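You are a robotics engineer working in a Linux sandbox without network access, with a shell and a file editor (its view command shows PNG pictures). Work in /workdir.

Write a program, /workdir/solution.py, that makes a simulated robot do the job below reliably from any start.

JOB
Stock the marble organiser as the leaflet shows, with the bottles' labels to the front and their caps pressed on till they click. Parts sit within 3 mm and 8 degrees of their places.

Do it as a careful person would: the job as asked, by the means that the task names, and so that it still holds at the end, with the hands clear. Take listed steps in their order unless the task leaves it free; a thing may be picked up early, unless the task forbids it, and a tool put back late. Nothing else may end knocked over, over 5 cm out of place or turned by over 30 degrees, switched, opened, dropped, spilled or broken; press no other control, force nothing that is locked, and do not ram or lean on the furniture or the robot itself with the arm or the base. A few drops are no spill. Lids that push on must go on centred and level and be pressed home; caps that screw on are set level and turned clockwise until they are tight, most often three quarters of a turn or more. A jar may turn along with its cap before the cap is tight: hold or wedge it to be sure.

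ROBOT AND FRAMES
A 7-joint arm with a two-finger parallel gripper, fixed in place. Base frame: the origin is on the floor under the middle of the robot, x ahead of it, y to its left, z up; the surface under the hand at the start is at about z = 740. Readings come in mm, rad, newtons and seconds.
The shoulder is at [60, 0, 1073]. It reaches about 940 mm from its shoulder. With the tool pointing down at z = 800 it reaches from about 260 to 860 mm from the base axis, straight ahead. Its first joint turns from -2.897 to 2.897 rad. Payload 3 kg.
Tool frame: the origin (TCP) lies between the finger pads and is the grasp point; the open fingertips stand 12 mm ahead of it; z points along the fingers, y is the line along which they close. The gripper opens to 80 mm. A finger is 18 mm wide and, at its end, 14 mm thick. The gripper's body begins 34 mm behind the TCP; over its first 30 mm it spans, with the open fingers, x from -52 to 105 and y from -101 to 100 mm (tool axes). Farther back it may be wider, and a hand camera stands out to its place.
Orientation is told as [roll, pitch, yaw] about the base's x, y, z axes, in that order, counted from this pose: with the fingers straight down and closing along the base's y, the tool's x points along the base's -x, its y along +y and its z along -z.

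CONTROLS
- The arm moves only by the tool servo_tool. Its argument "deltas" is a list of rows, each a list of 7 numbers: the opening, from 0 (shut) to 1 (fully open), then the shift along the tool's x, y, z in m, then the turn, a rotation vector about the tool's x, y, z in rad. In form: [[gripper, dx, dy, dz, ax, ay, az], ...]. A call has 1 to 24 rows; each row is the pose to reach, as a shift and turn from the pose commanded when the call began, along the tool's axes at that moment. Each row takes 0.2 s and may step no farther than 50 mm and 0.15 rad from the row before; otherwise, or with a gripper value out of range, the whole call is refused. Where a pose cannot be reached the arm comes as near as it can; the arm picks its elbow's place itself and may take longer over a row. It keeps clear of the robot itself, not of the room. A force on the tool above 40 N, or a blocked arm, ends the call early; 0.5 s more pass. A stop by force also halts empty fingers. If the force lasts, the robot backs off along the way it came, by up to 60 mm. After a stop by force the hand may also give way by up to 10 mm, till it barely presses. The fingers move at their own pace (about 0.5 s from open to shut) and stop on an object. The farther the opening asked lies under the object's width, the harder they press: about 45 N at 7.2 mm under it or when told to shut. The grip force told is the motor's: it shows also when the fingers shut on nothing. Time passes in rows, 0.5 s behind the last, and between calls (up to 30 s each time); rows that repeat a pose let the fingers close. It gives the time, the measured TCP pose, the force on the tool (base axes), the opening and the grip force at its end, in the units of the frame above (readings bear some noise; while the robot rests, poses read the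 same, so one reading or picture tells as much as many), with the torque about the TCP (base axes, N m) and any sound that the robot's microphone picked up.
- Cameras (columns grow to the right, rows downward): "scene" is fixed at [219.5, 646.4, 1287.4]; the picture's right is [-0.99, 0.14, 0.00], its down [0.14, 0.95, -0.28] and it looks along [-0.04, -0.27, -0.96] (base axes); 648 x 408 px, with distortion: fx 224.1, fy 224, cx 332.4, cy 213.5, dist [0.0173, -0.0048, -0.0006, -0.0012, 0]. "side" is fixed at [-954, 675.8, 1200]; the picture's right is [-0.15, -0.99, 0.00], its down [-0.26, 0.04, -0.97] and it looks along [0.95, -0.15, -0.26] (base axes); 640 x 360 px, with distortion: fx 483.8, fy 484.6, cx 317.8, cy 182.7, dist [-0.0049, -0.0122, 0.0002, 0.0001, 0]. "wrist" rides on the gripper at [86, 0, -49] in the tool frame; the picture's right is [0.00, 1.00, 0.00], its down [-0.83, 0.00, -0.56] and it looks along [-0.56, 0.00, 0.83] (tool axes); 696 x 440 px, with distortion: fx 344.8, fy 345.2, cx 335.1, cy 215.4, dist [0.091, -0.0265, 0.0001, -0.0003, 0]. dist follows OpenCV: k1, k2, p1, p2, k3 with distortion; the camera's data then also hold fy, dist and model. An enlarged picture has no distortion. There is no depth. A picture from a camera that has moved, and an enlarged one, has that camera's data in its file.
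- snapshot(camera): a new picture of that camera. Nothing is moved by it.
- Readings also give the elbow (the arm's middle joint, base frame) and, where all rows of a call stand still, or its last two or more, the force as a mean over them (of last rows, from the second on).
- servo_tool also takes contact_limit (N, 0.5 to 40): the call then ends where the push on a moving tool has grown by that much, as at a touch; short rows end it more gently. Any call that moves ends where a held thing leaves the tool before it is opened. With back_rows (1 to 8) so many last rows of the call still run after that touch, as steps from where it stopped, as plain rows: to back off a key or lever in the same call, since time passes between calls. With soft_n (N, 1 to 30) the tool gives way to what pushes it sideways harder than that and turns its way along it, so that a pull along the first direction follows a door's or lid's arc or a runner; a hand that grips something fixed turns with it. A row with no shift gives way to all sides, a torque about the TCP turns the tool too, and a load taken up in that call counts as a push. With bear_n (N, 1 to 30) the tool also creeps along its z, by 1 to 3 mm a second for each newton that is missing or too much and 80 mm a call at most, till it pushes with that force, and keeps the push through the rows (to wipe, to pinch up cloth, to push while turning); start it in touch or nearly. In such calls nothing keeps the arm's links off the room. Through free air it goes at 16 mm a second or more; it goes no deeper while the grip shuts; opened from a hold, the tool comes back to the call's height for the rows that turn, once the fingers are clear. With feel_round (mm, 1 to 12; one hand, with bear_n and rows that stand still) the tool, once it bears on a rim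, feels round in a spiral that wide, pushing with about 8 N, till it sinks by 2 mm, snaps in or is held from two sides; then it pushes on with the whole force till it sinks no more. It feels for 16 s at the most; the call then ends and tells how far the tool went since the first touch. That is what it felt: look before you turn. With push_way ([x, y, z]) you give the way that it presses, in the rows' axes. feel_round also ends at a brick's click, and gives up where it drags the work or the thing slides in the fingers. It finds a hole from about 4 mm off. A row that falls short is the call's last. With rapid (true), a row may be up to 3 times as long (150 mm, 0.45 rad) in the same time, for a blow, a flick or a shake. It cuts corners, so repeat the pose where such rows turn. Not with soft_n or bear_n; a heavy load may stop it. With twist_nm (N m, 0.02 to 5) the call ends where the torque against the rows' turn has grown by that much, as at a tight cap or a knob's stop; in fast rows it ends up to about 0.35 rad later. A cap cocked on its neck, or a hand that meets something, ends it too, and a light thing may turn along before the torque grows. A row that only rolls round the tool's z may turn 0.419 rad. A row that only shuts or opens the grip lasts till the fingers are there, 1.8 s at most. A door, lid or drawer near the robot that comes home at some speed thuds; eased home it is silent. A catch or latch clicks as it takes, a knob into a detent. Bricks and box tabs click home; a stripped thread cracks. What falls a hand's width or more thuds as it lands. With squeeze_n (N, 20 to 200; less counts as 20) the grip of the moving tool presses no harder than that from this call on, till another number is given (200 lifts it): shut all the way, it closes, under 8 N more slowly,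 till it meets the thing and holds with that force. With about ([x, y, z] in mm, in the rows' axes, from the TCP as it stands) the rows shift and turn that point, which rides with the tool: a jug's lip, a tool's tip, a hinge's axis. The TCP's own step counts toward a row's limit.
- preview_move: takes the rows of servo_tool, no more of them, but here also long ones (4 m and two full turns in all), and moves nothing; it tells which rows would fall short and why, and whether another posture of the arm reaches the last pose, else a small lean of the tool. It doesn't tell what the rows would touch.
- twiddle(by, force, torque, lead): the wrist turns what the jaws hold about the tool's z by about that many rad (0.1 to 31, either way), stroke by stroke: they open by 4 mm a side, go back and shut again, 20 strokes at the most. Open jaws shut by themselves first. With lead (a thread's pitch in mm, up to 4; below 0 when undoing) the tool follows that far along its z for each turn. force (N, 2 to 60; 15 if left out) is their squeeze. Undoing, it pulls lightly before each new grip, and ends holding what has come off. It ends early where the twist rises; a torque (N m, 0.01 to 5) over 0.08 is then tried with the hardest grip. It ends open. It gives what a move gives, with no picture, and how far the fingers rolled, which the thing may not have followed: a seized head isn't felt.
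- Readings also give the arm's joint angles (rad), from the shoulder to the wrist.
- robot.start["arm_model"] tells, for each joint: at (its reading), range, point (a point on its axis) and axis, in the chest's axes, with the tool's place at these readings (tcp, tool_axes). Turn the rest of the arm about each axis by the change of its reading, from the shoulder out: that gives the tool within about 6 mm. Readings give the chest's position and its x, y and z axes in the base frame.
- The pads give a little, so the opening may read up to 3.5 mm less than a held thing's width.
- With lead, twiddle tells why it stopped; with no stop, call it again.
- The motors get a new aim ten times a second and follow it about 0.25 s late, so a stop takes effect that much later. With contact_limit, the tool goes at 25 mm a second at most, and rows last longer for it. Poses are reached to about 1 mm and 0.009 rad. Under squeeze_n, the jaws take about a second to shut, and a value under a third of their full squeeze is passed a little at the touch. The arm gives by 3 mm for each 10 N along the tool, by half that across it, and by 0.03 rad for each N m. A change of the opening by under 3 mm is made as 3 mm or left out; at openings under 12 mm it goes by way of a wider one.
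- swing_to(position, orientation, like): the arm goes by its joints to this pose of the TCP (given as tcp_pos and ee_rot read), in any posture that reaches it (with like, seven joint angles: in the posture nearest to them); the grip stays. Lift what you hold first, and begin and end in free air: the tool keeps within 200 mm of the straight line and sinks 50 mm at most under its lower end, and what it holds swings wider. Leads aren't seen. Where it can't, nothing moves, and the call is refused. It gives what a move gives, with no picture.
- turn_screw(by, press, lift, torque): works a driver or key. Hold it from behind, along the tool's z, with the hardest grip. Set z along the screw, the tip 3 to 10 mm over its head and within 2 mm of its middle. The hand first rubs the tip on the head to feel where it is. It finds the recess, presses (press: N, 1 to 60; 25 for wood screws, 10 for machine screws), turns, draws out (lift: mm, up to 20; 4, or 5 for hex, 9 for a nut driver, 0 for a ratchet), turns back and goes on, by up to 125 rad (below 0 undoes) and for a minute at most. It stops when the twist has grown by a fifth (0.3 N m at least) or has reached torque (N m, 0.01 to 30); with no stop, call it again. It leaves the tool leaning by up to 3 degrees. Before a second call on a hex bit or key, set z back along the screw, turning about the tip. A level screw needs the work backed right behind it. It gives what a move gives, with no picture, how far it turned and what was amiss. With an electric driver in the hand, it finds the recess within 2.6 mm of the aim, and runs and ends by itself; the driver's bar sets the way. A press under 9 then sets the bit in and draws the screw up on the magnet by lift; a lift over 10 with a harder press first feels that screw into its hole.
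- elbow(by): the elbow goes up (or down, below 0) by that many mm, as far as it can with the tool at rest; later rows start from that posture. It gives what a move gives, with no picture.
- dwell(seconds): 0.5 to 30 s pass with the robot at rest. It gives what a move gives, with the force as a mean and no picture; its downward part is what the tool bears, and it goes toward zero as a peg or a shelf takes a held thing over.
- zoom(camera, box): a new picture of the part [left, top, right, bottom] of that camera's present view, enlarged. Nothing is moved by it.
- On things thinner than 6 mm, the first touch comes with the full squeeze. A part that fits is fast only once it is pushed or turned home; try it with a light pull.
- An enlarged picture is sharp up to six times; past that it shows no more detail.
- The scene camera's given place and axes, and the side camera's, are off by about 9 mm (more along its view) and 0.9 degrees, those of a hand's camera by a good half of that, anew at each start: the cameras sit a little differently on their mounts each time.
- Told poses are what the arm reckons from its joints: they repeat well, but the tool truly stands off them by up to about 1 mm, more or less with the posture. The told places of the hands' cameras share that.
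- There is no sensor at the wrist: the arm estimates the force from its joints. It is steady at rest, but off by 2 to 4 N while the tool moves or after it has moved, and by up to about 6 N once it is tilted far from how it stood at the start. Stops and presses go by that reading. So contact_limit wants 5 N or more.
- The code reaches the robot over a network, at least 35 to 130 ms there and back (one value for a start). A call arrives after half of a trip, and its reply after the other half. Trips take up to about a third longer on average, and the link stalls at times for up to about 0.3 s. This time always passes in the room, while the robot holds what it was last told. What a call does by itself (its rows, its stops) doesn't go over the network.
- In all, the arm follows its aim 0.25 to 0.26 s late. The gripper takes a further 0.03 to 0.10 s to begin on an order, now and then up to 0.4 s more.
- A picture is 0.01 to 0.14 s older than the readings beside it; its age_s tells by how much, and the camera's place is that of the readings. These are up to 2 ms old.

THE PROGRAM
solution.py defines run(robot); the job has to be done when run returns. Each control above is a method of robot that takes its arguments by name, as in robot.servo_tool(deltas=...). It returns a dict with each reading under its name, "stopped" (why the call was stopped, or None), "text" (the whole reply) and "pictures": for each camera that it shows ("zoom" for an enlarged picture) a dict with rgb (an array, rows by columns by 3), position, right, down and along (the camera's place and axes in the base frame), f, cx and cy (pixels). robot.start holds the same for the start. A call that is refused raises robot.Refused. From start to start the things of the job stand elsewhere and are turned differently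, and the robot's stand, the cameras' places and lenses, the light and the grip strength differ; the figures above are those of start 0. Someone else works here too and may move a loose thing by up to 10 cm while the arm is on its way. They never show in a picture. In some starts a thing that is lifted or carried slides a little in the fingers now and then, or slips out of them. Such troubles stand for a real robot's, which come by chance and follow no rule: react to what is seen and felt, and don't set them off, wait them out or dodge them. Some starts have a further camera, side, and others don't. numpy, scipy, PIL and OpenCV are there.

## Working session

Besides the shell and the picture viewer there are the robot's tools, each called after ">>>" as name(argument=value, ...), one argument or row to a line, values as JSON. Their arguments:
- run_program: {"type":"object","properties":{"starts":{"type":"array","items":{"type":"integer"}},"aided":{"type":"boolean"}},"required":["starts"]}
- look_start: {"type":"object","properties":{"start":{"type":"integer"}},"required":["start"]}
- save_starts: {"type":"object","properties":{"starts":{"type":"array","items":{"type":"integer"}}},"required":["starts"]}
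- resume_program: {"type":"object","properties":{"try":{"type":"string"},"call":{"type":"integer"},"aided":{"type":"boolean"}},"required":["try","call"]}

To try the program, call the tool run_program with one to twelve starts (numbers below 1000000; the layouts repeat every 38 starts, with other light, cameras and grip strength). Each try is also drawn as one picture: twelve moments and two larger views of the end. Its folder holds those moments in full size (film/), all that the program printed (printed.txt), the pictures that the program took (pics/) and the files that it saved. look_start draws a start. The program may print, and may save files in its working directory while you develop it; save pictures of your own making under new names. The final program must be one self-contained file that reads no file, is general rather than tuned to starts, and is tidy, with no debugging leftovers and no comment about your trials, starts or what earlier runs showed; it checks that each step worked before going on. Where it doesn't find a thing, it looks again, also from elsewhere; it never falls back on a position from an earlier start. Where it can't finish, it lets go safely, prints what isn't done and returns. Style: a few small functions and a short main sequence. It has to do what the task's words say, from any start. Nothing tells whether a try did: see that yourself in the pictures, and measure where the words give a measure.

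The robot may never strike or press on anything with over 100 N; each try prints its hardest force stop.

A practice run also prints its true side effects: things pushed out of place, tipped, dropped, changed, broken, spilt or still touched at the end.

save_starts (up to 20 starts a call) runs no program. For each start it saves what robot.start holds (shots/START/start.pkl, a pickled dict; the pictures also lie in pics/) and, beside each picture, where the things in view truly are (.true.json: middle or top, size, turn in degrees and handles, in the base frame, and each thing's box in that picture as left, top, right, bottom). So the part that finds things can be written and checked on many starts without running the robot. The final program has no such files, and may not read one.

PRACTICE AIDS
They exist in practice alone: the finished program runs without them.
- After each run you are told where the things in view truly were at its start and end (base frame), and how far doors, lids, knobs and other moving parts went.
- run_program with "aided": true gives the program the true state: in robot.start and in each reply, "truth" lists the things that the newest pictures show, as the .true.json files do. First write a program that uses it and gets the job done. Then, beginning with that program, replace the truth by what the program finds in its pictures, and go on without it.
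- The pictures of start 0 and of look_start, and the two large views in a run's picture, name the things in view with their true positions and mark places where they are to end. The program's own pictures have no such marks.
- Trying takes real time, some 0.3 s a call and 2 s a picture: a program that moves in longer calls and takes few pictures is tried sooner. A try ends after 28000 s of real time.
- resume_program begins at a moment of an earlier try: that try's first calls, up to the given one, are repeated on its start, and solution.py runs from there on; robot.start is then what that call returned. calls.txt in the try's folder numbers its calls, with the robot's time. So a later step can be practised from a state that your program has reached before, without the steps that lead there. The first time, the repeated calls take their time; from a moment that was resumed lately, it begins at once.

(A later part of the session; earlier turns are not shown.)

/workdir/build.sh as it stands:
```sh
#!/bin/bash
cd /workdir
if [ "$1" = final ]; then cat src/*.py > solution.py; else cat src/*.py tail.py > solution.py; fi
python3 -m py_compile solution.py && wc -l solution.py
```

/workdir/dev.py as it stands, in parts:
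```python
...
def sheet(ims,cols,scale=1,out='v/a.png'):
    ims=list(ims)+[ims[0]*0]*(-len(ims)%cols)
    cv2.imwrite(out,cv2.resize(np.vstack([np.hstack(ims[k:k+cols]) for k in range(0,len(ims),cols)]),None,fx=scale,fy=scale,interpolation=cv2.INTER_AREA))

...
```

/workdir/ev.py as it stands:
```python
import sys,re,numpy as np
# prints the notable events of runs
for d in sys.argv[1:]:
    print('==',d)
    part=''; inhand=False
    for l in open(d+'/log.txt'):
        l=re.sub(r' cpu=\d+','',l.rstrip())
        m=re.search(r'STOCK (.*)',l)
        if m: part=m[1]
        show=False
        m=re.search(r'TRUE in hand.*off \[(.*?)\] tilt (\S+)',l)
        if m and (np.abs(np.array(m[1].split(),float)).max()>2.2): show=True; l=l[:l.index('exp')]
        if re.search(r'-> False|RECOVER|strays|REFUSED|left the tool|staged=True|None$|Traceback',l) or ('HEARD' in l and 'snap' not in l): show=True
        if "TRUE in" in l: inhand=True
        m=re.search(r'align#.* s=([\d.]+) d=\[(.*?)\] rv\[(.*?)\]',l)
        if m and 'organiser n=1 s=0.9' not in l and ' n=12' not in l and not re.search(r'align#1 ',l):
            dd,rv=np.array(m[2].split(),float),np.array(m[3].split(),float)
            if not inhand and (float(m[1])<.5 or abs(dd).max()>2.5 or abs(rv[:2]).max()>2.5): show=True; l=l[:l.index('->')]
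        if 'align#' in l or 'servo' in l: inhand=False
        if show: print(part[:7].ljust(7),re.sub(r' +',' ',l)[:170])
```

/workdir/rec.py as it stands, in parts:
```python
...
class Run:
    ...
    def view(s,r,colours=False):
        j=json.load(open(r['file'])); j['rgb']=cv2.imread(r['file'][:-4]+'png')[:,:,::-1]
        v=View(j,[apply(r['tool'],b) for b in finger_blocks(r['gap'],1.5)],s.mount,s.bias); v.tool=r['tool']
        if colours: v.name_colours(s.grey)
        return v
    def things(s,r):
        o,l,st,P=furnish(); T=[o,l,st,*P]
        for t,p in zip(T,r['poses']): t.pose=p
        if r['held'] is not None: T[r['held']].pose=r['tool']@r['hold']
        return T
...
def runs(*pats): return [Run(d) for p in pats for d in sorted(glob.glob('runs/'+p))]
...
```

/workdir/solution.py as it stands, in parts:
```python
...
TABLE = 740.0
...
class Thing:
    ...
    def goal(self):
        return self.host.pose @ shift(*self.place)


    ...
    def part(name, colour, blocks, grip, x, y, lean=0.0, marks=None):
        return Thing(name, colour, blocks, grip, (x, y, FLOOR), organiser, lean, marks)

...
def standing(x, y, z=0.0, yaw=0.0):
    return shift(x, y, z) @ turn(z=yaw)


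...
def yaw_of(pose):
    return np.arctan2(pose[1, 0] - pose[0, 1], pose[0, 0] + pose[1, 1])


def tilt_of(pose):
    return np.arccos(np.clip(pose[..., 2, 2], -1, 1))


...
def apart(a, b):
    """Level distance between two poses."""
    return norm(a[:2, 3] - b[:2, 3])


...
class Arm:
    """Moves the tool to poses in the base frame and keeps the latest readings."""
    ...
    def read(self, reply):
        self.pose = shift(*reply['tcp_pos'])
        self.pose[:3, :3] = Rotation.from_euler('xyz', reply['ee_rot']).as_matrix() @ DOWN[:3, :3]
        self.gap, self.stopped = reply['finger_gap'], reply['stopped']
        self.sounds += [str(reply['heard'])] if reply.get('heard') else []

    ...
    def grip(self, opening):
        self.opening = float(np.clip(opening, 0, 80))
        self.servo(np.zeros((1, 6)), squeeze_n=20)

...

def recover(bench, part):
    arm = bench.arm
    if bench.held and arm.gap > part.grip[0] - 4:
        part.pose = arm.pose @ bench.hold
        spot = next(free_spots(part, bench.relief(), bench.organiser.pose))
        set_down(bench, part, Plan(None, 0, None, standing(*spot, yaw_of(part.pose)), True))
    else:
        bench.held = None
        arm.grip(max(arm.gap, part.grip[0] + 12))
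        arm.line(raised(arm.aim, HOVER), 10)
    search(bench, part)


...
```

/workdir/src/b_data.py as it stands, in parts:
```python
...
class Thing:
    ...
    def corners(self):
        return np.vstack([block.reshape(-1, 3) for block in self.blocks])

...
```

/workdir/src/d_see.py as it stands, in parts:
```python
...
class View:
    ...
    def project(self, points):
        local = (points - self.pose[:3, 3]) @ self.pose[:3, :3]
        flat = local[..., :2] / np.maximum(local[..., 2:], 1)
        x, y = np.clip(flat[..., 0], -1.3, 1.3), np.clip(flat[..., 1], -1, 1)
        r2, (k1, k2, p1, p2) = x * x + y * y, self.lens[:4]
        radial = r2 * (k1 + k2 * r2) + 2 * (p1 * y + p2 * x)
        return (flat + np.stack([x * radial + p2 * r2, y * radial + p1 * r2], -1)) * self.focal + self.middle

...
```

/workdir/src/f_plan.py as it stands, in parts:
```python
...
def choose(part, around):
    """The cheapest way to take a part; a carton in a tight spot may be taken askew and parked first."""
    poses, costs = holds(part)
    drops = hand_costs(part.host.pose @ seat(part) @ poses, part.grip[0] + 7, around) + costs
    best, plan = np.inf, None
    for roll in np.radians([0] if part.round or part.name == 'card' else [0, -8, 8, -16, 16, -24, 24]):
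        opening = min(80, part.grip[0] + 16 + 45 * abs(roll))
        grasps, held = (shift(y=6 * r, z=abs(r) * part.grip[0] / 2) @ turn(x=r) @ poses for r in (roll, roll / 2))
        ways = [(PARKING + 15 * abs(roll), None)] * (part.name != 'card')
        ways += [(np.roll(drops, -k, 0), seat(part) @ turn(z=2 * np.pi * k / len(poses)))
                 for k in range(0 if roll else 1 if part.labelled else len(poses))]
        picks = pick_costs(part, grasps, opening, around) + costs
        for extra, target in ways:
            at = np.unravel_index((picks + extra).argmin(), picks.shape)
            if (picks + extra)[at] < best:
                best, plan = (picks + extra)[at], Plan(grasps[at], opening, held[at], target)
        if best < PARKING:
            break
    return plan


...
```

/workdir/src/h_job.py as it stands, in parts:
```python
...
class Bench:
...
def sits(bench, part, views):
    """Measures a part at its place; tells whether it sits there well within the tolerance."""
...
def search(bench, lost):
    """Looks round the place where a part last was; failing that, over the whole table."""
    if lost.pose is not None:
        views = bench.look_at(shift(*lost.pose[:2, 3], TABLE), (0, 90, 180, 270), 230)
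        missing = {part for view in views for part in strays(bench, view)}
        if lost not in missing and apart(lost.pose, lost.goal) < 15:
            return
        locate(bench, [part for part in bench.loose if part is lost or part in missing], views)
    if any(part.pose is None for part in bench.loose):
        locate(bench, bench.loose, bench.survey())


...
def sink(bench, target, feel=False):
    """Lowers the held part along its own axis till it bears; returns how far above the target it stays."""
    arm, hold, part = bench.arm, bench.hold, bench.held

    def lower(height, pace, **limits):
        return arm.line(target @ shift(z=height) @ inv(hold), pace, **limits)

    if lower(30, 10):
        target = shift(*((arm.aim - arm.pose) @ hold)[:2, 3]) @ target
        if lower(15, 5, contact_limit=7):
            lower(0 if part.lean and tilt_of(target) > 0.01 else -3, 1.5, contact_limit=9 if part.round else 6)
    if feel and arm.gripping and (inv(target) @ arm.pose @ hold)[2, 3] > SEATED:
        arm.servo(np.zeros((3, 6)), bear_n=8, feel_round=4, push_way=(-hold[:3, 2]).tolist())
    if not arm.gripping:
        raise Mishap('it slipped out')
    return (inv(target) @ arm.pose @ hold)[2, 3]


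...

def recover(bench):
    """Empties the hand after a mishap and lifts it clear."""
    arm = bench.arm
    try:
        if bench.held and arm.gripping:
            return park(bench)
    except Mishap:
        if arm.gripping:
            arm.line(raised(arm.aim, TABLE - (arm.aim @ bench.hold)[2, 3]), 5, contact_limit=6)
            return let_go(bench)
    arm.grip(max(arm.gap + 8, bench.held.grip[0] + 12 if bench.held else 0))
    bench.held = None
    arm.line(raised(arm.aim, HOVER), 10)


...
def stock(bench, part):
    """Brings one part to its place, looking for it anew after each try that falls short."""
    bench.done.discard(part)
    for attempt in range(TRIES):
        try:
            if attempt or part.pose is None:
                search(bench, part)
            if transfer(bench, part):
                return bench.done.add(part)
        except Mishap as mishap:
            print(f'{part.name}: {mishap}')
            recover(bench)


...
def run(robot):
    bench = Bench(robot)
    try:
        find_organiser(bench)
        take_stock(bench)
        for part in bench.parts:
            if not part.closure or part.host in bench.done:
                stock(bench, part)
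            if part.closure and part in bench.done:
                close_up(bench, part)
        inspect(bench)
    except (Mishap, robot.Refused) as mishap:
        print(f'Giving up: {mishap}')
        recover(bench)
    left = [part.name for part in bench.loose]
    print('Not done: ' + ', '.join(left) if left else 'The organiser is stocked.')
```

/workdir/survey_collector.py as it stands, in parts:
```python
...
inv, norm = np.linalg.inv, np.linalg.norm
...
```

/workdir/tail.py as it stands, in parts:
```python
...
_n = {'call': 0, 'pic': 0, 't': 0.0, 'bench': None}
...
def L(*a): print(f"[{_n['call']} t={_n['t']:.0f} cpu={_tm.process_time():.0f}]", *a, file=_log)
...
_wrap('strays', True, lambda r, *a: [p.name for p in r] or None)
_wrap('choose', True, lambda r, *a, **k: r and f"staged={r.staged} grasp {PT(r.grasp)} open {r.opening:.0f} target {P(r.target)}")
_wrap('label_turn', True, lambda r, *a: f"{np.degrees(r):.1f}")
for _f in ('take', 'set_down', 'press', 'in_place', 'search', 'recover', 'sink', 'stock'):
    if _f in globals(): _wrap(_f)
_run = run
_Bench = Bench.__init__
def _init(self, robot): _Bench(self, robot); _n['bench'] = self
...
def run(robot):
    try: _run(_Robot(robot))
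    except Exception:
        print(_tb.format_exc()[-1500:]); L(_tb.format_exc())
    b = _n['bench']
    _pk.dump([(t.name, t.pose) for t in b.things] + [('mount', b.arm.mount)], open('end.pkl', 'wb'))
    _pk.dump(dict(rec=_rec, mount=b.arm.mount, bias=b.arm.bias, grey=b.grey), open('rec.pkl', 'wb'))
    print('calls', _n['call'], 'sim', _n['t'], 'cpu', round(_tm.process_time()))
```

```bash
cd /workdir; python3 - <<'E'
s=open('src/h_job.py').read()
s=s.replace("lower(0 if part.lean and tilt_of(target) > 0.01 else -3, 1.5,","lower(0 if part.lean else -3, 1.5,")
s=s.replace('''        if lost not in missing and apart(lost.pose, lost.goal) < 15:
            return
''','''        if lost not in missing and apart(lost.pose, lost.goal) < 15:
            return sits(bench, lost, views)
''')
s=s.replace('''    arm.grip(max(arm.gap + 8, bench.held.grip[0] + 12 if bench.held else 0))
    bench.held = None
''','''    if bench.held:
        part, bench.held, pose = bench.held, None, arm.pose @ bench.hold
        part.pose = standing(*pose[:2, 3], part.goal[2, 3] if apart(pose, part.goal) < 15 else TABLE, yaw_of(pose))
    arm.grip(max(arm.gap, part.grip[0]) + 10)
''').replace("def recover(bench):","def recover(bench, part):").replace("part, bench.held, pose = bench.held, None, arm.pose @ bench.hold","bench.held, pose = None, arm.pose @ bench.hold")
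s=s.replace('''            print(f'{part.name}: {mishap}')
            recover(bench)''','''            print(f'{part.name}: {mishap}')
            recover(bench, part)''').replace('''        print(f'Giving up: {mishap}')
        recover(bench)
''','''        print(f'Giving up: {mishap}')
        if bench.held:
            recover(bench, bench.held)
''')
open('src/h_job.py','w').write(s)
s=open('src/f_plan.py').read()
s=s.replace("for k in range(0 if roll else 1 if part.labelled else len(poses))]","for k in range(0 if roll else 1 if part.labelled or part.name == 'card' else len(poses))]")
open('src/f_plan.py','w').write(s)
s=open('tail.py').read()
s=s.replace("('take', 'set_down', 'press', 'in_place', 'search', 'recover', 'sink', 'stock')","('take', 'set_in', 'park', 'press', 'in_place', 'sits', 'search', 'recover', 'sink', 'stock', 'inspect')")
s=s.replace("staged={r.staged}","staged={r.target is None}").replace("print(_tb.format_exc()[-1500:])","print(_tb.format_exc()[-300:])")
s=s.replace("_run = run\n","""_line = Arm.line
def _line2(self, target, *a, **k):
    r = _line(self, target, *a, **k); b = _n['bench']
    if b.held and _tb.extract_stack()[-2].name == 'lower': L('     resid', np.array2string(((self.pose - self.aim) @ b.hold)[:3, 3], precision=2))
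    return r
Arm.line = _line2
_run = run
""")
open('tail.py','w').write(s)
s=open('ev.py').read()
s=s.replace("'-> False|RECOVER","'-> False|sink -> ([4-9]|1\\d)|PARK|RECOVER")
open('ev.py','w').write(s)
E
./build.sh; python3 -m pyflakes solution.py 2>/dev/null | head; python3 t6.py 35
```

```text
1217 solution.py
35 dental(r868): STAGE p-22 r0 s30 h30 T1; cotton(r890): STAGE p45 r0 s0 h32 T7
```

>>> run_program(
  starts=[11,12,13,16,17,18,19,24,26,29,30,35],
  aided=true,
)

```text
start 11: the program ran to its end; ended at 1162 s after 693 calls; force stops 0; side effects: none; picture: runs/018_start11/film.png
truly, at the start (base frame, mm): small shampoo bottle middle [361.0, 569.0, 774.0], turned -50.0 degrees; small conditioner bottle middle [398.0, 512.0, 774.0], turned -137.0 degrees; small bath gel bottle middle [497.0, 622.0, 774.0], turned -85.0 degrees; small lotion bottle middle [425.0, 698.0, 774.0], turned -33.0 degrees; dental kit carton middle [608.0, 439.0, 757.0], turned 95.0 degrees; comb carton middle [603.0, 692.0, 760.0], turned -52.0 degrees; shower cap carton middle [584.0, 171.0, 766.0], turned 158.0 degrees; sewing kit carton middle [524.0, -71.0, 762.0], turned 24.0 degrees; smoked glass middle [501.0, 40.0, 779.0], turned 108.0 degrees; smoked glass middle [590.0, 251.0, 779.0], turned 158.0 degrees; cotton pad jar middle [273.0, 118.0, 762.0], turned 41.0 degrees; bamboo lid middle [302.0, -48.0, 752.0], turned 67.0 degrees; bath salts jar middle [724.0, -63.0, 767.0], turned -161.0 degrees; cork stopper middle [656.0, -85.0, 750.0], turned -173.0 degrees; welcome card middle [420.0, -125.0, 772.0], turned 0.0 degrees; black bottle cap middle [438.0, 770.0, 748.0], turned -117.0 degrees
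truly, at the end (base frame, mm): small shampoo bottle middle [502.0, 441.0, 780.0], turned -90.0 degrees; small conditioner bottle middle [502.0, 393.0, 780.0], turned -91.0 degrees; small bath gel bottle middle [502.0, 345.0, 780.0], turned -91.0 degrees; small lotion bottle middle [502.0, 296.0, 780.0], turned -91.0 degrees; dental kit carton middle [447.0, 377.0, 763.0], turned 90.0 degrees; comb carton middle [405.0, 376.0, 766.0], turned -90.0 degrees; shower cap carton middle [360.0, 422.0, 772.0], turned -90.0 degrees; sewing kit carton middle [517.0, -48.0, 749.0], turned 45.0 degrees; smoked glass middle [496.0, 169.0, 785.0], turned 168.0 degrees; smoked glass middle [495.0, 239.0, 785.0], turned 173.0 degrees; cotton pad jar middle [374.0, 247.0, 768.0], turned 116.0 degrees; bamboo lid middle [374.0, 247.0, 795.0], turned 127.0 degrees; bath salts jar middle [369.0, 171.0, 773.0], turned -111.0 degrees; cork stopper middle [370.0, 171.0, 802.0], turned -124.0 degrees; welcome card middle [433.0, 202.0, 774.0], turned -90.0 degrees; black bottle cap middle [502.0, 345.0, 812.0], turned 166.0 degrees
conditioner bottle: stopped while lifting (stopped in row 5: the held thing left the tool; the commanded pose is now the measured one)
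sewing kit: stopped on the way (stopped in row 2: the held thing left the tool; the commanded pose is now the measured one)
sewing kit: it is not to be seen
sewing kit: it is not to be seen
sewing kit: it is not to be seen
sewing kit: it is not to be seen
sewing kit: it is not to be seen
sewing kit: it is not to be seen
Not done: sewing kit
calls 693 sim 1161.6 cpu 94

start 12: the program ran to its end; ended at 1938 s after 1045 calls; force stops 0; side effects: none; picture: runs/018_start12/film.png
truly, at the start (base frame, mm): small shampoo bottle middle [285.0, 568.0, 774.0], turned -34.0 degrees; small conditioner bottle middle [244.0, 497.0, 774.0], turned -116.0 degrees; small bath gel bottle middle [152.0, 615.0, 774.0], turned -48.0 degrees; small lotion bottle middle [249.0, 614.0, 774.0], turned 22.0 degrees; dental kit carton middle [50.0, 630.0, 757.0], turned -118.0 degrees; comb carton middle [201.0, 727.0, 760.0], turned -111.0 degrees; shower cap carton middle [329.0, 243.0, 766.0], turned -48.0 degrees; sewing kit carton middle [714.0, 211.0, 762.0], turned -129.0 degrees; smoked glass middle [718.0, 87.0, 779.0], turned -3.0 degrees; smoked glass middle [579.0, 112.0, 779.0], turned 151.0 degrees; cotton pad jar middle [596.0, 449.0, 762.0], turned 67.0 degrees; bamboo lid middle [806.0, 133.0, 752.0], turned -88.0 degrees; bath salts jar middle [706.0, 319.0, 767.0], turned 64.0 degrees; cork stopper middle [615.0, -10.0, 750.0], turned -59.0 degrees; welcome card middle [774.0, 32.0, 772.0], turned 45.0 degrees; black bottle cap middle [88.0, 509.0, 748.0], turned -22.0 degrees
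truly, at the end (base frame, mm): small shampoo bottle middle [433.0, 490.0, 780.0], turned -45.0 degrees; small conditioner bottle middle [467.0, 455.0, 780.0], turned -46.0 degrees; small bath gel bottle middle [501.0, 422.0, 780.0], turned -45.0 degrees; small lotion bottle middle [535.0, 387.0, 780.0], turned -45.0 degrees; dental kit carton middle [439.0, 405.0, 763.0], turned -45.0 degrees; comb carton middle [408.0, 375.0, 766.0], turned -45.0 degrees; shower cap carton middle [345.0, 376.0, 772.0], turned 135.0 degrees; sewing kit carton middle [405.0, 316.0, 768.0], turned -45.0 degrees; smoked glass middle [693.0, 3.0, 767.0], turned -40.0 degrees; smoked glass middle [572.0, 343.0, 785.0], turned 123.0 degrees; cotton pad jar middle [480.0, 261.0, 768.0], turned -114.0 degrees; bamboo lid middle [480.0, 261.0, 795.0], turned -73.0 degrees; bath salts jar middle [530.0, 206.0, 773.0], turned 34.0 degrees; cork stopper middle [530.0, 206.0, 802.0], turned -44.0 degrees; welcome card middle [554.0, 273.0, 774.0], turned -45.0 degrees; black bottle cap middle [467.0, 455.0, 812.0], turned -111.0 degrees
cap: stopped on the way (the held thing left the tool; the commanded pose is now the measured one)
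cap: it is not to be seen
cap: there is no room to grip it
cap: it is not to be seen
cap: it is not to be seen
cap: there is no room to grip it
cap: it is not to be seen
cap: it is not to be seen
glass: stopped while lifting (stopped in row 5: the held thing left the tool; the commanded pose is now the measured one)
glass: it is not to be seen
glass: it is not to be seen
glass: it is not to be seen
glass: it is not to be seen
glass: it is not to be seen
glass: it is not to be seen
glass: it is not to be seen
bath salts jar: it does not go in
bath salts jar: things have moved
Not done: cap, glass
calls 1045 sim 1938.4 cpu 212

start 13: the program ran to its end; ended at 795 s after 510 calls; force stops 0; side effects: none; picture: runs/018_start13/film.png
truly, at the start (base frame, mm): small shampoo bottle middle [311.0, 575.0, 774.0], turned 0.0 degrees; small conditioner bottle middle [334.0, 521.0, 774.0], turned -128.0 degrees; small bath gel bottle middle [206.0, 579.0, 774.0], turned 100.0 degrees; small lotion bottle middle [308.0, 466.0, 774.0], turned 9.0 degrees; dental kit carton middle [74.0, 627.0, 757.0], turned 110.0 degrees; comb carton middle [442.0, 642.0, 760.0], turned 55.0 degrees; shower cap carton middle [679.0, 359.0, 766.0], turned -113.0 degrees; sewing kit carton middle [444.0, 177.0, 762.0], turned 134.0 degrees; smoked glass middle [860.0, 246.0, 779.0], turned -44.0 degrees; smoked glass middle [942.0, 160.0, 779.0], turned -116.0 degrees; cotton pad jar middle [553.0, 491.0, 762.0], turned 44.0 degrees; bamboo lid middle [661.0, 142.0, 752.0], turned -134.0 degrees; bath salts jar middle [835.0, 152.0, 767.0], turned -59.0 degrees; cork stopper middle [865.0, 84.0, 750.0], turned -126.0 degrees; welcome card middle [810.0, -4.0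, 772.0], turned 45.0 degrees; black bottle cap middle [232.0, 535.0, 748.0], turned -72.0 degrees
truly, at the end (base frame, mm): small shampoo bottle middle [468.0, 453.0, 780.0], turned -45.0 degrees; small conditioner bottle middle [503.0, 419.0, 780.0], turned -44.0 degrees; small bath gel bottle middle [537.0, 387.0, 780.0], turned -45.0 degrees; small lotion bottle middle [571.0, 353.0, 780.0], turned -44.0 degrees; dental kit carton middle [474.0, 370.0, 763.0], turned -45.0 degrees; comb carton middle [444.0, 340.0, 766.0], turned -45.0 degrees; shower cap carton middle [379.0, 341.0, 772.0], turned -45.0 degrees; sewing kit carton middle [440.0, 282.0, 768.0], turned 135.0 degrees; smoked glass middle [607.0, 307.0, 785.0], turned -74.0 degrees; smoked glass middle [656.0, 258.0, 785.0], turned -151.0 degrees; cotton pad jar middle [514.0, 226.0, 768.0], turned 29.0 degrees; bamboo lid middle [514.0, 227.0, 795.0], turned 136.0 degrees; bath salts jar middle [566.0, 170.0, 773.0], turned -43.0 degrees; cork stopper middle [567.0, 170.0, 802.0], turned -111.0 degrees; welcome card middle [588.0, 238.0, 774.0], turned -45.0 degrees; black bottle cap middle [537.0, 387.0, 812.0], turned -163.0 degrees
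The organiser is stocked.
calls 510 sim 795.2 cpu 57

start 16: the program ran to its end; ended at 1745 s after 914 calls; force stops 0; side effects: none; picture: runs/018_start16/film.png
truly, at the start (base frame, mm): small shampoo bottle middle [166.0, 483.0, 774.0], turned 12.0 degrees; small conditioner bottle middle [266.0, 455.0, 774.0], turned -68.0 degrees; small bath gel bottle middle [127.0, 636.0, 774.0], turned -77.0 degrees; small lotion bottle middle [160.0, 556.0, 774.0], turned -4.0 degrees; dental kit carton middle [329.0, 579.0, 757.0], turned -108.0 degrees; comb carton middle [283.0, 728.0, 760.0], turned -130.0 degrees; shower cap carton middle [376.0, 135.0, 766.0], turned -136.0 degrees; sewing kit carton middle [715.0, 122.0, 762.0], turned -154.0 degrees; smoked glass middle [658.0, 197.0, 779.0], turned -120.0 degrees; smoked glass middle [599.0, 14.0, 779.0], turned 55.0 degrees; cotton pad jar middle [454.0, 79.0, 762.0], turned -122.0 degrees; bamboo lid middle [574.0, -66.0, 752.0], turned -141.0 degrees; bath salts jar middle [807.0, 60.0, 767.0], turned -70.0 degrees; cork stopper middle [696.0, 277.0, 750.0], turned -75.0 degrees; welcome card middle [739.0, -4.0, 772.0], turned 45.0 degrees; black bottle cap middle [217.0, 522.0, 748.0], turned -56.0 degrees
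truly, at the end (base frame, mm): small shampoo bottle middle [124.0, 512.0, 754.0], turned 55.0 degrees; small conditioner bottle middle [431.0, 420.0, 780.0], turned -45.0 degrees; small bath gel bottle middle [465.0, 387.0, 780.0], turned -44.0 degrees; small lotion bottle middle [500.0, 352.0, 780.0], turned -46.0 degrees; dental kit carton middle [404.0, 370.0, 763.0], turned -45.0 degrees; comb carton middle [373.0, 340.0, 766.0], turned -45.0 degrees; shower cap carton middle [309.0, 340.0, 772.0], turned -45.0 degrees; sewing kit carton middle [370.0, 281.0, 768.0], turned 135.0 degrees; smoked glass middle [537.0, 307.0, 785.0], turned -150.0 degrees; smoked glass middle [615.0, 16.0, 767.0], turned 11.0 degrees; cotton pad jar middle [445.0, 227.0, 768.0], turned -107.0 degrees; bamboo lid middle [445.0, 228.0, 795.0], turned -111.0 degrees; bath salts jar middle [495.0, 170.0, 773.0], turned -70.0 degrees; cork stopper middle [495.0, 170.0, 802.0], turned -91.0 degrees; welcome card middle [518.0, 238.0, 774.0], turned -45.0 degrees; black bottle cap middle [217.0, 522.0, 748.0], turned -56.0 degrees
shampoo bottle: stopped on the way (stopped in row 2: the held thing left the tool; the commanded pose is now the measured one)
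shampoo bottle: it is not to be seen
shampoo bottle: it is not to be seen
shampoo bottle: it is not to be seen
shampoo bottle: it is not to be seen
shampoo bottle: it is not to be seen
shampoo bottle: it is not to be seen
bath gel bottle: stopped while lifting (stopped in row 5: the held thing left the tool; the commanded pose is now the measured one)
glass: stopped on the way (the held thing left the tool; the commanded pose is now the measured one)
glass: it is not to be seen
glass: it is not to be seen
glass: it is not to be seen
glass: it is not to be seen
glass: it is not to be seen
glass: it is not to be seen
glass: it is not to be seen
card: stopped while lifting (stopped in row 5: the held thing left the tool; the commanded pose is now the measured one)
card: it is not to be seen
Not done: shampoo bottle, cap, glass
calls 914 sim 1745.0 cpu 218

start 17: the program ran to its end; ended at 876 s after 546 calls; force stops 0; side effects: none; picture: runs/018_start17/film.png
truly, at the start (base frame, mm): small shampoo bottle middle [309.0, 625.0, 774.0], turned -134.0 degrees; small conditioner bottle middle [286.0, 513.0, 774.0], turned -145.0 degrees; small bath gel bottle middle [100.0, 654.0, 774.0], turned -36.0 degrees; small lotion bottle middle [204.0, 669.0, 774.0], turned 12.0 degrees; dental kit carton middle [215.0, 813.0, 757.0], turned -123.0 degrees; comb carton middle [453.0, 793.0, 760.0], turned 128.0 degrees; shower cap carton middle [697.0, 188.0, 766.0], turned 149.0 degrees; sewing kit carton middle [629.0, 75.0, 762.0], turned 47.0 degrees; smoked glass middle [653.0, 393.0, 779.0], turned -33.0 degrees; smoked glass middle [912.0, 209.0, 779.0], turned -131.0 degrees; cotton pad jar middle [827.0, 136.0, 762.0], turned -140.0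 degrees; bamboo lid middle [568.0, 169.0, 752.0], turned 116.0 degrees; bath salts jar middle [762.0, -16.0, 767.0], turned 97.0 degrees; cork stopper middle [644.0, -5.0, 750.0], turned 44.0 degrees; welcome card middle [739.0, 67.0, 772.0], turned 45.0 degrees; black bottle cap middle [37.0, 610.0, 748.0], turned -75.0 degrees
truly, at the end (base frame, mm): small shampoo bottle middle [397.0, 524.0, 780.0], turned -45.0 degrees; small conditioner bottle middle [432.0, 491.0, 780.0], turned -46.0 degrees; small bath gel bottle middle [466.0, 457.0, 780.0], turned -45.0 degrees; small lotion bottle middle [500.0, 423.0, 780.0], turned -45.0 degrees; dental kit carton middle [404.0, 440.0, 763.0], turned -45.0 degrees; comb carton middle [373.0, 411.0, 766.0], turned 135.0 degrees; shower cap carton middle [309.0, 412.0, 772.0], turned -45.0 degrees; sewing kit carton middle [369.0, 352.0, 768.0], turned 135.0 degrees; smoked glass middle [585.0, 328.0, 785.0], turned -77.0 degrees; smoked glass middle [536.0, 377.0, 785.0], turned -41.0 degrees; cotton pad jar middle [444.0, 298.0, 768.0], turned -125.0 degrees; bamboo lid middle [444.0, 297.0, 795.0], turned 161.0 degrees; bath salts jar middle [495.0, 240.0, 773.0], turned 97.0 degrees; cork stopper middle [496.0, 240.0, 802.0], turned 74.0 degrees; welcome card middle [518.0, 308.0, 774.0], turned -45.0 degrees; black bottle cap middle [466.0, 457.0, 812.0], turned -82.0 degrees
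cap: things have moved
The organiser is stocked.
calls 546 sim 875.6 cpu 63

start 18: the program ran to its end; ended at 1089 s after 640 calls; force stops 0; side effects: none; picture: runs/018_start18/film.png
truly, at the start (base frame, mm): small shampoo bottle middle [69.0, 442.0, 774.0], turned -1.0 degrees; small conditioner bottle middle [164.0, 514.0, 774.0], turned -121.0 degrees; small bath gel bottle middle [47.0, 692.0, 774.0], turned -34.0 degrees; small lotion bottle middle [136.0, 605.0, 774.0], turned 36.0 degrees; dental kit carton middle [210.0, 632.0, 757.0], turned 141.0 degrees; comb carton middle [229.0, 799.0, 760.0], turned -118.0 degrees; shower cap carton middle [188.0, 333.0, 766.0], turned 56.0 degrees; sewing kit carton middle [616.0, -42.0, 762.0], turned 107.0 degrees; smoked glass middle [626.0, 309.0, 779.0], turned -130.0 degrees; smoked glass middle [739.0, 456.0, 779.0], turned -114.0 degrees; cotton pad jar middle [750.0, 194.0, 762.0], turned -59.0 degrees; bamboo lid middle [486.0, 141.0, 752.0], turned -29.0 degrees; bath salts jar middle [617.0, 121.0, 767.0], turned 156.0 degrees; cork stopper middle [678.0, -6.0, 750.0], turned 132.0 degrees; welcome card middle [668.0, 67.0, 772.0], turned 45.0 degrees; black bottle cap middle [73.0, 573.0, 748.0], turned -29.0 degrees
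truly, at the end (base frame, mm): small shampoo bottle middle [327.0, 525.0, 780.0], turned -45.0 degrees; small conditioner bottle middle [361.0, 491.0, 780.0], turned -44.0 degrees; small bath gel bottle middle [395.0, 457.0, 780.0], turned -45.0 degrees; small lotion bottle middle [429.0, 423.0, 780.0], turned -44.0 degrees; dental kit carton middle [332.0, 440.0, 763.0], turned 135.0 degrees; comb carton middle [302.0, 411.0, 766.0], turned -45.0 degrees; shower cap carton middle [239.0, 411.0, 772.0], turned 135.0 degrees; sewing kit carton middle [299.0, 353.0, 768.0], turned -45.0 degrees; smoked glass middle [465.0, 378.0, 785.0], turned -70.0 degrees; smoked glass middle [515.0, 328.0, 785.0], turned -99.0 degrees; cotton pad jar middle [373.0, 298.0, 768.0], turned -45.0 degrees; bamboo lid middle [373.0, 298.0, 795.0], turned 16.0 degrees; bath salts jar middle [425.0, 241.0, 773.0], turned 142.0 degrees; cork stopper middle [425.0, 241.0, 810.0], turned 74.0 degrees; welcome card middle [447.0, 308.0, 774.0], turned -45.0 degrees; black bottle cap middle [361.0, 491.0, 812.0], turned -58.0 degrees
cork: stopped on the way (the held thing left the tool; the commanded pose is now the measured one)
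cork: things have moved
Not done: cork
calls 640 sim 1088.9 cpu 67

start 19: the program ran to its end; ended at 812 s after 510 calls; force stops 0; side effects: none; picture: runs/018_start19/film.png
truly, at the start (base frame, mm): small shampoo bottle middle [416.0, 274.0, 774.0], turned -83.0 degrees; small conditioner bottle middle [517.0, 217.0, 774.0], turned -147.0 degrees; small bath gel bottle middle [404.0, 360.0, 774.0], turned -92.0 degrees; small lotion bottle middle [492.0, 389.0, 774.0], turned -68.0 degrees; dental kit carton middle [670.0, 324.0, 757.0], turned -102.0 degrees; comb carton middle [613.0, 150.0, 760.0], turned -90.0 degrees; shower cap carton middle [412.0, -210.0, 766.0], turned 171.0 degrees; sewing kit carton middle [738.0, -290.0, 762.0], turned -148.0 degrees; smoked glass middle [499.0, -261.0, 779.0], turned 166.0 degrees; smoked glass middle [357.0, -392.0, 779.0], turned 89.0 degrees; cotton pad jar middle [664.0, -196.0, 762.0], turned 168.0 degrees; bamboo lid middle [492.0, -523.0, 752.0], turned 107.0 degrees; bath salts jar middle [633.0, -109.0, 767.0], turned -156.0 degrees; cork stopper middle [333.0, -186.0, 750.0], turned -165.0 degrees; welcome card middle [470.0, -425.0, 772.0], turned 0.0 degrees; black bottle cap middle [311.0, 352.0, 748.0], turned -110.0 degrees
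truly, at the end (base frame, mm): small shampoo bottle middle [553.0, 140.0, 780.0], turned -90.0 degrees; small conditioner bottle middle [552.0, 92.0, 780.0], turned -90.0 degrees; small bath gel bottle middle [553.0, 44.0, 780.0], turned -90.0 degrees; small lotion bottle middle [553.0, -3.0, 780.0], turned -91.0 degrees; dental kit carton middle [496.0, 76.0, 763.0], turned -90.0 degrees; comb carton middle [454.0, 77.0, 766.0], turned -90.0 degrees; shower cap carton middle [410.0, 121.0, 772.0], turned -90.0 degrees; sewing kit carton middle [410.0, 39.0, 768.0], turned -90.0 degrees; smoked glass middle [546.0, -62.0, 785.0], turned -119.0 degrees; smoked glass middle [546.0, -131.0, 785.0], turned 88.0 degrees; cotton pad jar middle [423.0, -54.0, 768.0], turned 153.0 degrees; bamboo lid middle [423.0, -54.0, 795.0], turned 136.0 degrees; bath salts jar middle [420.0, -130.0, 773.0], turned 10.0 degrees; cork stopper middle [421.0, -130.0, 802.0], turned -165.0 degrees; welcome card middle [485.0, -98.0, 774.0], turned -90.0 degrees; black bottle cap middle [552.0, 92.0, 812.0], turned -168.0 degrees
The organiser is stocked.
calls 510 sim 812.1 cpu 61

start 24: the program ran to its end; ended at 1226 s after 709 calls; force stops 0; side effects: none; picture: runs/018_start24/film.png
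truly, at the start (base frame, mm): small shampoo bottle middle [415.0, 242.0, 774.0], turned -30.0 degrees; small conditioner bottle middle [476.0, 283.0, 774.0], turned -148.0 degrees; small bath gel bottle middle [415.0, 310.0, 774.0], turned -88.0 degrees; small lotion bottle middle [423.0, 393.0, 774.0], turned -42.0 degrees; dental kit carton middle [539.0, 367.0, 757.0], turned 79.0 degrees; comb carton middle [643.0, 399.0, 760.0], turned -106.0 degrees; shower cap carton middle [521.0, -284.0, 766.0], turned -102.0 degrees; sewing kit carton middle [338.0, 45.0, 762.0], turned -93.0 degrees; smoked glass middle [651.0, -118.0, 779.0], turned 75.0 degrees; smoked glass middle [855.0, -207.0, 779.0], turned 28.0 degrees; cotton pad jar middle [381.0, -486.0, 762.0], turned -6.0 degrees; bamboo lid middle [363.0, -331.0, 752.0], turned 105.0 degrees; bath salts jar middle [423.0, -248.0, 767.0], turned 24.0 degrees; cork stopper middle [722.0, -243.0, 750.0], turned 89.0 degrees; welcome card middle [470.0, -425.0, 772.0], turned 0.0 degrees; black bottle cap middle [313.0, 382.0, 748.0], turned -100.0 degrees
truly, at the end (base frame, mm): small shampoo bottle middle [552.0, 140.0, 780.0], turned -90.0 degrees; small conditioner bottle middle [552.0, 92.0, 780.0], turned -90.0 degrees; small bath gel bottle middle [553.0, 44.0, 780.0], turned -89.0 degrees; small lotion bottle middle [485.0, 236.0, 754.0], turned -106.0 degrees; dental kit carton middle [497.0, 77.0, 763.0], turned 90.0 degrees; comb carton middle [454.0, 76.0, 766.0], turned -90.0 degrees; shower cap carton middle [409.0, 122.0, 772.0], turned 90.0 degrees; sewing kit carton middle [409.0, 38.0, 768.0], turned -90.0 degrees; smoked glass middle [547.0, -132.0, 785.0], turned 30.0 degrees;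 smoked glass middle [547.0, -62.0, 785.0], turned -17.0 degrees; cotton pad jar middle [424.0, -54.0, 768.0], turned 39.0 degrees; bamboo lid middle [424.0, -54.0, 795.0], turned 132.0 degrees; bath salts jar middle [420.0, -130.0, 773.0], turned -5.0 degrees; cork stopper middle [421.0, -131.0, 802.0], turned 89.0 degrees; welcome card middle [485.0, -98.0, 774.0], turned -90.0 degrees; black bottle cap middle [552.0, 140.0, 812.0], turned -131.0 degrees
bath gel bottle: stopped while lifting (stopped in row 4: the held thing left the tool; the commanded pose is now the measured one)
lotion bottle: stopped on the way (the held thing left the tool; the commanded pose is now the measured one)
lotion bottle: it is not to be seen
lotion bottle: it is not to be seen
lotion bottle: it is not to be seen
lotion bottle: it is not to be seen
lotion bottle: it is not to be seen
lotion bottle: it is not to be seen
cap: the fingers closed to 0.0 mm
comb: stopped while lifting (stopped in row 5: the held thing left the tool; the commanded pose is now the measured one)
Not done: lotion bottle, cap
calls 709 sim 1226.3 cpu 141

start 26: the program ran to its end; ended at 847 s after 526 calls; force stops 0; side effects: none; picture: runs/018_start26/film.png
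truly, at the start (base frame, mm): small shampoo bottle middle [123.0, 615.0, 774.0], turned 15.0 degrees; small conditioner bottle middle [228.0, 634.0, 774.0], turned -98.0 degrees; small bath gel bottle middle [0.0, 730.0, 774.0], turned -72.0 degrees; small lotion bottle middle [110.0, 683.0, 774.0], turned 27.0 degrees; dental kit carton middle [142.0, 812.0, 757.0], turned -21.0 degrees; comb carton middle [460.0, 575.0, 760.0], turned 151.0 degrees; shower cap carton middle [575.0, 137.0, 766.0], turned 109.0 degrees; sewing kit carton middle [311.0, 289.0, 762.0], turned 173.0 degrees; smoked glass middle [805.0, 198.0, 779.0], turned 116.0 degrees; smoked glass middle [483.0, 211.0, 779.0], turned 132.0 degrees; cotton pad jar middle [529.0, 75.0, 762.0], turned -54.0 degrees; bamboo lid middle [764.0, 95.0, 752.0], turned -113.0 degrees; bath salts jar middle [789.0, 480.0, 767.0], turned -5.0 degrees; cork stopper middle [577.0, 284.0, 750.0], turned 50.0 degrees; welcome card middle [668.0, 138.0, 772.0], turned 45.0 degrees; black bottle cap middle [-21.0, 655.0, 748.0], turned -21.0 degrees
truly, at the end (base frame, mm): small shampoo bottle middle [327.0, 596.0, 780.0], turned -45.0 degrees; small conditioner bottle middle [361.0, 562.0, 780.0], turned -43.0 degrees; small bath gel bottle middle [394.0, 527.0, 780.0], turned -44.0 degrees; small lotion bottle middle [429.0, 494.0, 780.0], turned -45.0 degrees; dental kit carton middle [332.0, 511.0, 763.0], turned -45.0 degrees; comb carton middle [303.0, 480.0, 766.0], turned -45.0 degrees; shower cap carton middle [239.0, 483.0, 772.0], turned -45.0 degrees; sewing kit carton middle [298.0, 423.0, 768.0], turned -45.0 degrees; smoked glass middle [465.0, 448.0, 785.0], turned -169.0 degrees; smoked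 glass middle [514.0, 398.0, 785.0], turned 87.0 degrees; cotton pad jar middle [373.0, 368.0, 768.0], turned -39.0 degrees; bamboo lid middle [374.0, 368.0, 795.0], turned -82.0 degrees; bath salts jar middle [424.0, 310.0, 773.0], turned 39.0 degrees; cork stopper middle [425.0, 311.0, 803.0], turned 95.0 degrees; welcome card middle [447.0, 380.0, 774.0], turned -45.0 degrees; black bottle cap middle [394.0, 527.0, 812.0], turned -4.0 degrees
The organiser is stocked.
calls 526 sim 846.8 cpu 60

start 29: the program ran to its end; ended at 879 s after 516 calls; force stops 0; side effects: none; picture: runs/018_start29/film.png
truly, at the start (base frame, mm): small shampoo bottle middle [306.0, 645.0, 774.0], turned 18.0 degrees; small conditioner bottle middle [372.0, 602.0, 774.0], turned -74.0 degrees; small bath gel bottle middle [266.0, 713.0, 774.0], turned -46.0 degrees; small lotion bottle middle [240.0, 608.0, 774.0], turned -10.0 degrees; dental kit carton middle [346.0, 788.0, 757.0], turned 41.0 degrees; comb carton middle [187.0, 833.0, 760.0], turned 137.0 degrees; shower cap carton middle [475.0, 196.0, 766.0], turned 117.0 degrees; sewing kit carton middle [582.0, 110.0, 762.0], turned -14.0 degrees; smoked glass middle [706.0, 457.0, 779.0], turned 62.0 degrees; smoked glass middle [738.0, 290.0, 779.0], turned -143.0 degrees; cotton pad jar middle [547.0, 579.0, 762.0], turned 83.0 degrees; bamboo lid middle [644.0, 194.0, 752.0], turned 38.0 degrees; bath salts jar middle [738.0, -27.0, 767.0], turned -32.0 degrees; cork stopper middle [897.0, 270.0, 750.0], turned -95.0 degrees; welcome card middle [774.0, 103.0, 772.0], turned 45.0 degrees; black bottle cap middle [138.0, 629.0, 748.0], turned -75.0 degrees
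truly, at the end (base frame, mm): small shampoo bottle middle [433.0, 561.0, 780.0], turned -45.0 degrees; small conditioner bottle middle [467.0, 526.0, 780.0], turned -45.0 degrees; small bath gel bottle middle [501.0, 493.0, 780.0], turned -45.0 degrees; small lotion bottle middle [535.0, 458.0, 780.0], turned -45.0 degrees; dental kit carton middle [439.0, 476.0, 763.0], turned 135.0 degrees; comb carton middle [409.0, 445.0, 766.0], turned -45.0 degrees; shower cap carton middle [346.0, 447.0, 772.0], turned -45.0 degrees; sewing kit carton middle [405.0, 388.0, 768.0], turned 135.0 degrees; smoked glass middle [571.0, 413.0, 785.0], turned 122.0 degrees; smoked glass middle [621.0, 364.0, 785.0], turned 172.0 degrees; cotton pad jar middle [479.0, 331.0, 768.0], turned -67.0 degrees; bamboo lid middle [480.0, 332.0, 795.0], turned 68.0 degrees; bath salts jar middle [530.0, 275.0, 773.0], turned -32.0 degrees; cork stopper middle [530.0, 276.0, 802.0], turned -96.0 degrees; welcome card middle [553.0, 344.0, 774.0], turned -45.0 degrees; black bottle cap middle [535.0, 458.0, 812.0], turned -151.0 degrees
cap: things have moved
The organiser is stocked.
calls 516 sim 879.0 cpu 62

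start 30: the program ran to its end; ended at 935 s after 567 calls; force stops 0; side effects: none; picture: runs/018_start30/film.png
truly, at the start (base frame, mm): small shampoo bottle middle [208.0, 627.0, 774.0], turned 3.0 degrees; small conditioner bottle middle [246.0, 573.0, 774.0], turned -100.0 degrees; small bath gel bottle middle [140.0, 728.0, 774.0], turned -45.0 degrees; small lotion bottle middle [256.0, 780.0, 774.0], turned 41.0 degrees; dental kit carton middle [396.0, 757.0, 757.0], turned 176.0 degrees; comb carton middle [480.0, 617.0, 760.0], turned 133.0 degrees; shower cap carton middle [835.0, 327.0, 766.0], turned -171.0 degrees; sewing kit carton middle [805.0, 167.0, 762.0], turned -38.0 degrees; smoked glass middle [742.0, 268.0, 779.0], turned -11.0 degrees; smoked glass middle [913.0, 302.0, 779.0], turned 27.0 degrees; cotton pad jar middle [551.0, 154.0, 762.0], turned 0.0 degrees; bamboo lid middle [646.0, 61.0, 752.0], turned 61.0 degrees; bath salts jar middle [707.0, 368.0, 767.0], turned 59.0 degrees; cork stopper middle [737.0, 13.0, 750.0], turned -64.0 degrees; welcome card middle [739.0, 138.0, 772.0], turned 45.0 degrees; black bottle cap middle [55.0, 643.0, 748.0], turned -74.0 degrees
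truly, at the end (base frame, mm): small shampoo bottle middle [397.0, 596.0, 780.0], turned -45.0 degrees; small conditioner bottle middle [432.0, 562.0, 780.0], turned -44.0 degrees; small bath gel bottle middle [466.0, 528.0, 780.0], turned -44.0 degrees; small lotion bottle middle [499.0, 494.0, 780.0], turned -44.0 degrees; dental kit carton middle [403.0, 512.0, 763.0], turned -45.0 degrees; comb carton middle [374.0, 481.0, 766.0], turned 135.0 degrees; shower cap carton middle [309.0, 482.0, 772.0], turned -45.0 degrees; sewing kit carton middle [369.0, 424.0, 768.0], turned 135.0 degrees; smoked glass middle [536.0, 449.0, 785.0], turned -25.0 degrees; smoked glass middle [586.0, 399.0, 785.0], turned -23.0 degrees; cotton pad jar middle [444.0, 368.0, 768.0], turned 15.0 degrees; bamboo lid middle [445.0, 369.0, 795.0], turned 106.0 degrees; bath salts jar middle [494.0, 311.0, 773.0], turned 29.0 degrees; cork stopper middle [495.0, 311.0, 802.0], turned -34.0 degrees; welcome card middle [518.0, 379.0, 774.0], turned -45.0 degrees; black bottle cap middle [432.0, 562.0, 812.0], turned 169.0 degrees
dental kit: stopped while lifting (stopped in row 4: the held thing left the tool; the commanded pose is now the measured one)
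The organiser is stocked.
calls 567 sim 934.4 cpu 64

start 35: the program ran to its end; ended at 893 s after 550 calls; force stops 0; side effects: none; picture: runs/018_start35/film.png
truly, at the start (base frame, mm): small shampoo bottle middle [463.0, 298.0, 774.0], turned -62.0 degrees; small conditioner bottle middle [630.0, 284.0, 774.0], turned -160.0 degrees; small bath gel bottle middle [585.0, 451.0, 774.0], turned -136.0 degrees; small lotion bottle middle [672.0, 355.0, 774.0], turned -14.0 degrees; dental kit carton middle [837.0, 394.0, 757.0], turned 167.0 degrees; comb carton middle [741.0, 266.0, 760.0], turned 105.0 degrees; shower cap carton middle [542.0, -232.0, 766.0], turned -20.0 degrees; sewing kit carton middle [633.0, -307.0, 762.0], turned -78.0 degrees; smoked glass middle [514.0, -494.0, 779.0], turned -16.0 degrees; smoked glass middle [796.0, -130.0, 779.0], turned -13.0 degrees; cotton pad jar middle [821.0, -465.0, 762.0], turned 152.0 degrees; bamboo lid middle [733.0, -297.0, 752.0], turned -4.0 degrees; bath salts jar middle [517.0, -327.0, 767.0], turned -180.0 degrees; cork stopper middle [460.0, -58.0, 750.0], turned -52.0 degrees; welcome card middle [620.0, -425.0, 772.0], turned 0.0 degrees; black bottle cap middle [508.0, 412.0, 748.0], turned -89.0 degrees
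truly, at the end (base frame, mm): small shampoo bottle middle [703.0, 140.0, 780.0], turned -89.0 degrees; small conditioner bottle middle [703.0, 93.0, 780.0], turned -89.0 degrees; small bath gel bottle middle [702.0, 44.0, 780.0], turned -89.0 degrees; small lotion bottle middle [703.0, -4.0, 780.0], turned -90.0 degrees; dental kit carton middle [647.0, 76.0, 763.0], turned -90.0 degrees; comb carton middle [604.0, 76.0, 766.0], turned 90.0 degrees; shower cap carton middle [560.0, 121.0, 772.0], turned 90.0 degrees; sewing kit carton middle [560.0, 37.0, 768.0], turned 90.0 degrees; smoked glass middle [696.0, -62.0, 785.0], turned 74.0 degrees; smoked glass middle [697.0, -132.0, 785.0], turned -58.0 degrees; cotton pad jar middle [574.0, -55.0, 768.0], turned 132.0 degrees; bamboo lid middle [575.0, -55.0, 795.0], turned 26.0 degrees; bath salts jar middle [570.0, -130.0, 773.0], turned 165.0 degrees; cork stopper middle [570.0, -130.0, 802.0], turned -61.0 degrees; welcome card middle [635.0, -99.0, 774.0], turned -90.0 degrees; black bottle cap middle [703.0, -4.0, 812.0], turned -134.0 degrees
cork: things have moved
The organiser is stocked.
calls 550 sim 893.0 cpu 62
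```

```bash
cd /workdir; cat > t24.py <<'E'
from rec import *
import re
ims=[]
for R in runs('018_*'):
    for l in open(R.d+'/log.txt'):
        if 'left the tool' in l and 'STOP' in l:
            c=int(l[1:].split()[0]); L=[r for r in R.rec if r['call']>c][:4]; prev=[r for r in R.rec if r['call']<c][-1]; k=L[0]['part']; T=R.things(L[0]); t=T[k]
            best=None
            for r in [r for r in R.rec if r['call']>c][:16]:
                tr=r['truth']; tr=tr['things'] if isinstance(tr,dict) else tr
                cand=[x for x in tr if abs(x['size'][0]-np.ptp(t.corners[:,0]))<1.5 and (not t.labelled or t.name.split()[0] in x['name'])]
                if cand: x=min(cand,key=lambda x:norm(np.array(x['centre'][:2])-t.pose[:2,3])); best=(r,x); break
            print(R.start,c,t.name,'lost at',re.search(r'\[ *[-\d.]+ +[-\d.]+ +[-\d.]+ *\]',l[20:])[0],best and (best[1]['centre'],best[1]['tilt'],best[1]['yaw']))
            if best and best[1]['tilt']>3 or k==7:
                r,x=best; v=R.view(r); cpx=v.project(np.array(x['centre'],float)).astype(int); im=cv2.copyMakeBorder(np.uint8(v.image[:,:,::-1]**(1/2.2)*255),200,200,200,200,0)
                im=cv2.resize(im[cpx[1]+100:cpx[1]+300,cpx[0]+100:cpx[0]+300],(400,400),interpolation=cv2.INTER_CUBIC); cv2.putText(im,f'{R.start} {t.name}',(5,20),0,.7,(0,0,255),2); ims.append(im)
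sheet(ims,4)
E
python3 t24.py
```

```text
11 62 conditioner bottle lost at [397.6 510.8 834. ] ([399.0, 511.0, 774.0], 0, -137.0)
11 392 sewing kit lost at [523.6 -70.9 885. ] ([517.0, -48.0, 749.0], 90, 45.0)
12 188 cap lost at [430.1 469.6 862.7] ([467.0, 455.0, 812.0], 0, -111.0)
12 463 glass lost at [717.8  87.3 864.3] ([628.0, 86.0, 766.0], 90, 133.0)
16 42 shampoo bottle lost at [166.  483.3 885.2] ([124.0, 512.0, 754.0], 90, 55.0)
16 235 bath gel bottle lost at [126.8 636.6 842.1] ([126.0, 636.0, 774.0], 0, -74.0)
16 406 glass lost at [596.5 108.5 862.2] ([615.0, 16.0, 767.0], 90, 11.0)
16 732 card lost at [738.2  -2.6 838.6] ([738.0, -4.0, 772.0], 0, 45.0)
18 455 cork lost at [642.7  71.1 834.9] ([708.0, -1.0, 750.0], 180, -1.0)
24 81 bath gel bottle lost at [414.5 309.6 828.1] ([417.0, 310.0, 774.0], 0, -84.0)
24 122 lotion bottle lost at [530.8 211.  886.1] ([485.0, 236.0, 754.0], 90, -106.0)
24 488 comb lost at [642.5 400.2 833.9] ([642.0, 398.0, 760.0], 0, -106.0)
30 324 dental kit lost at [245.3 704.8 818.8] ([245.0, 708.0, 757.0], 0, -180.0)
```

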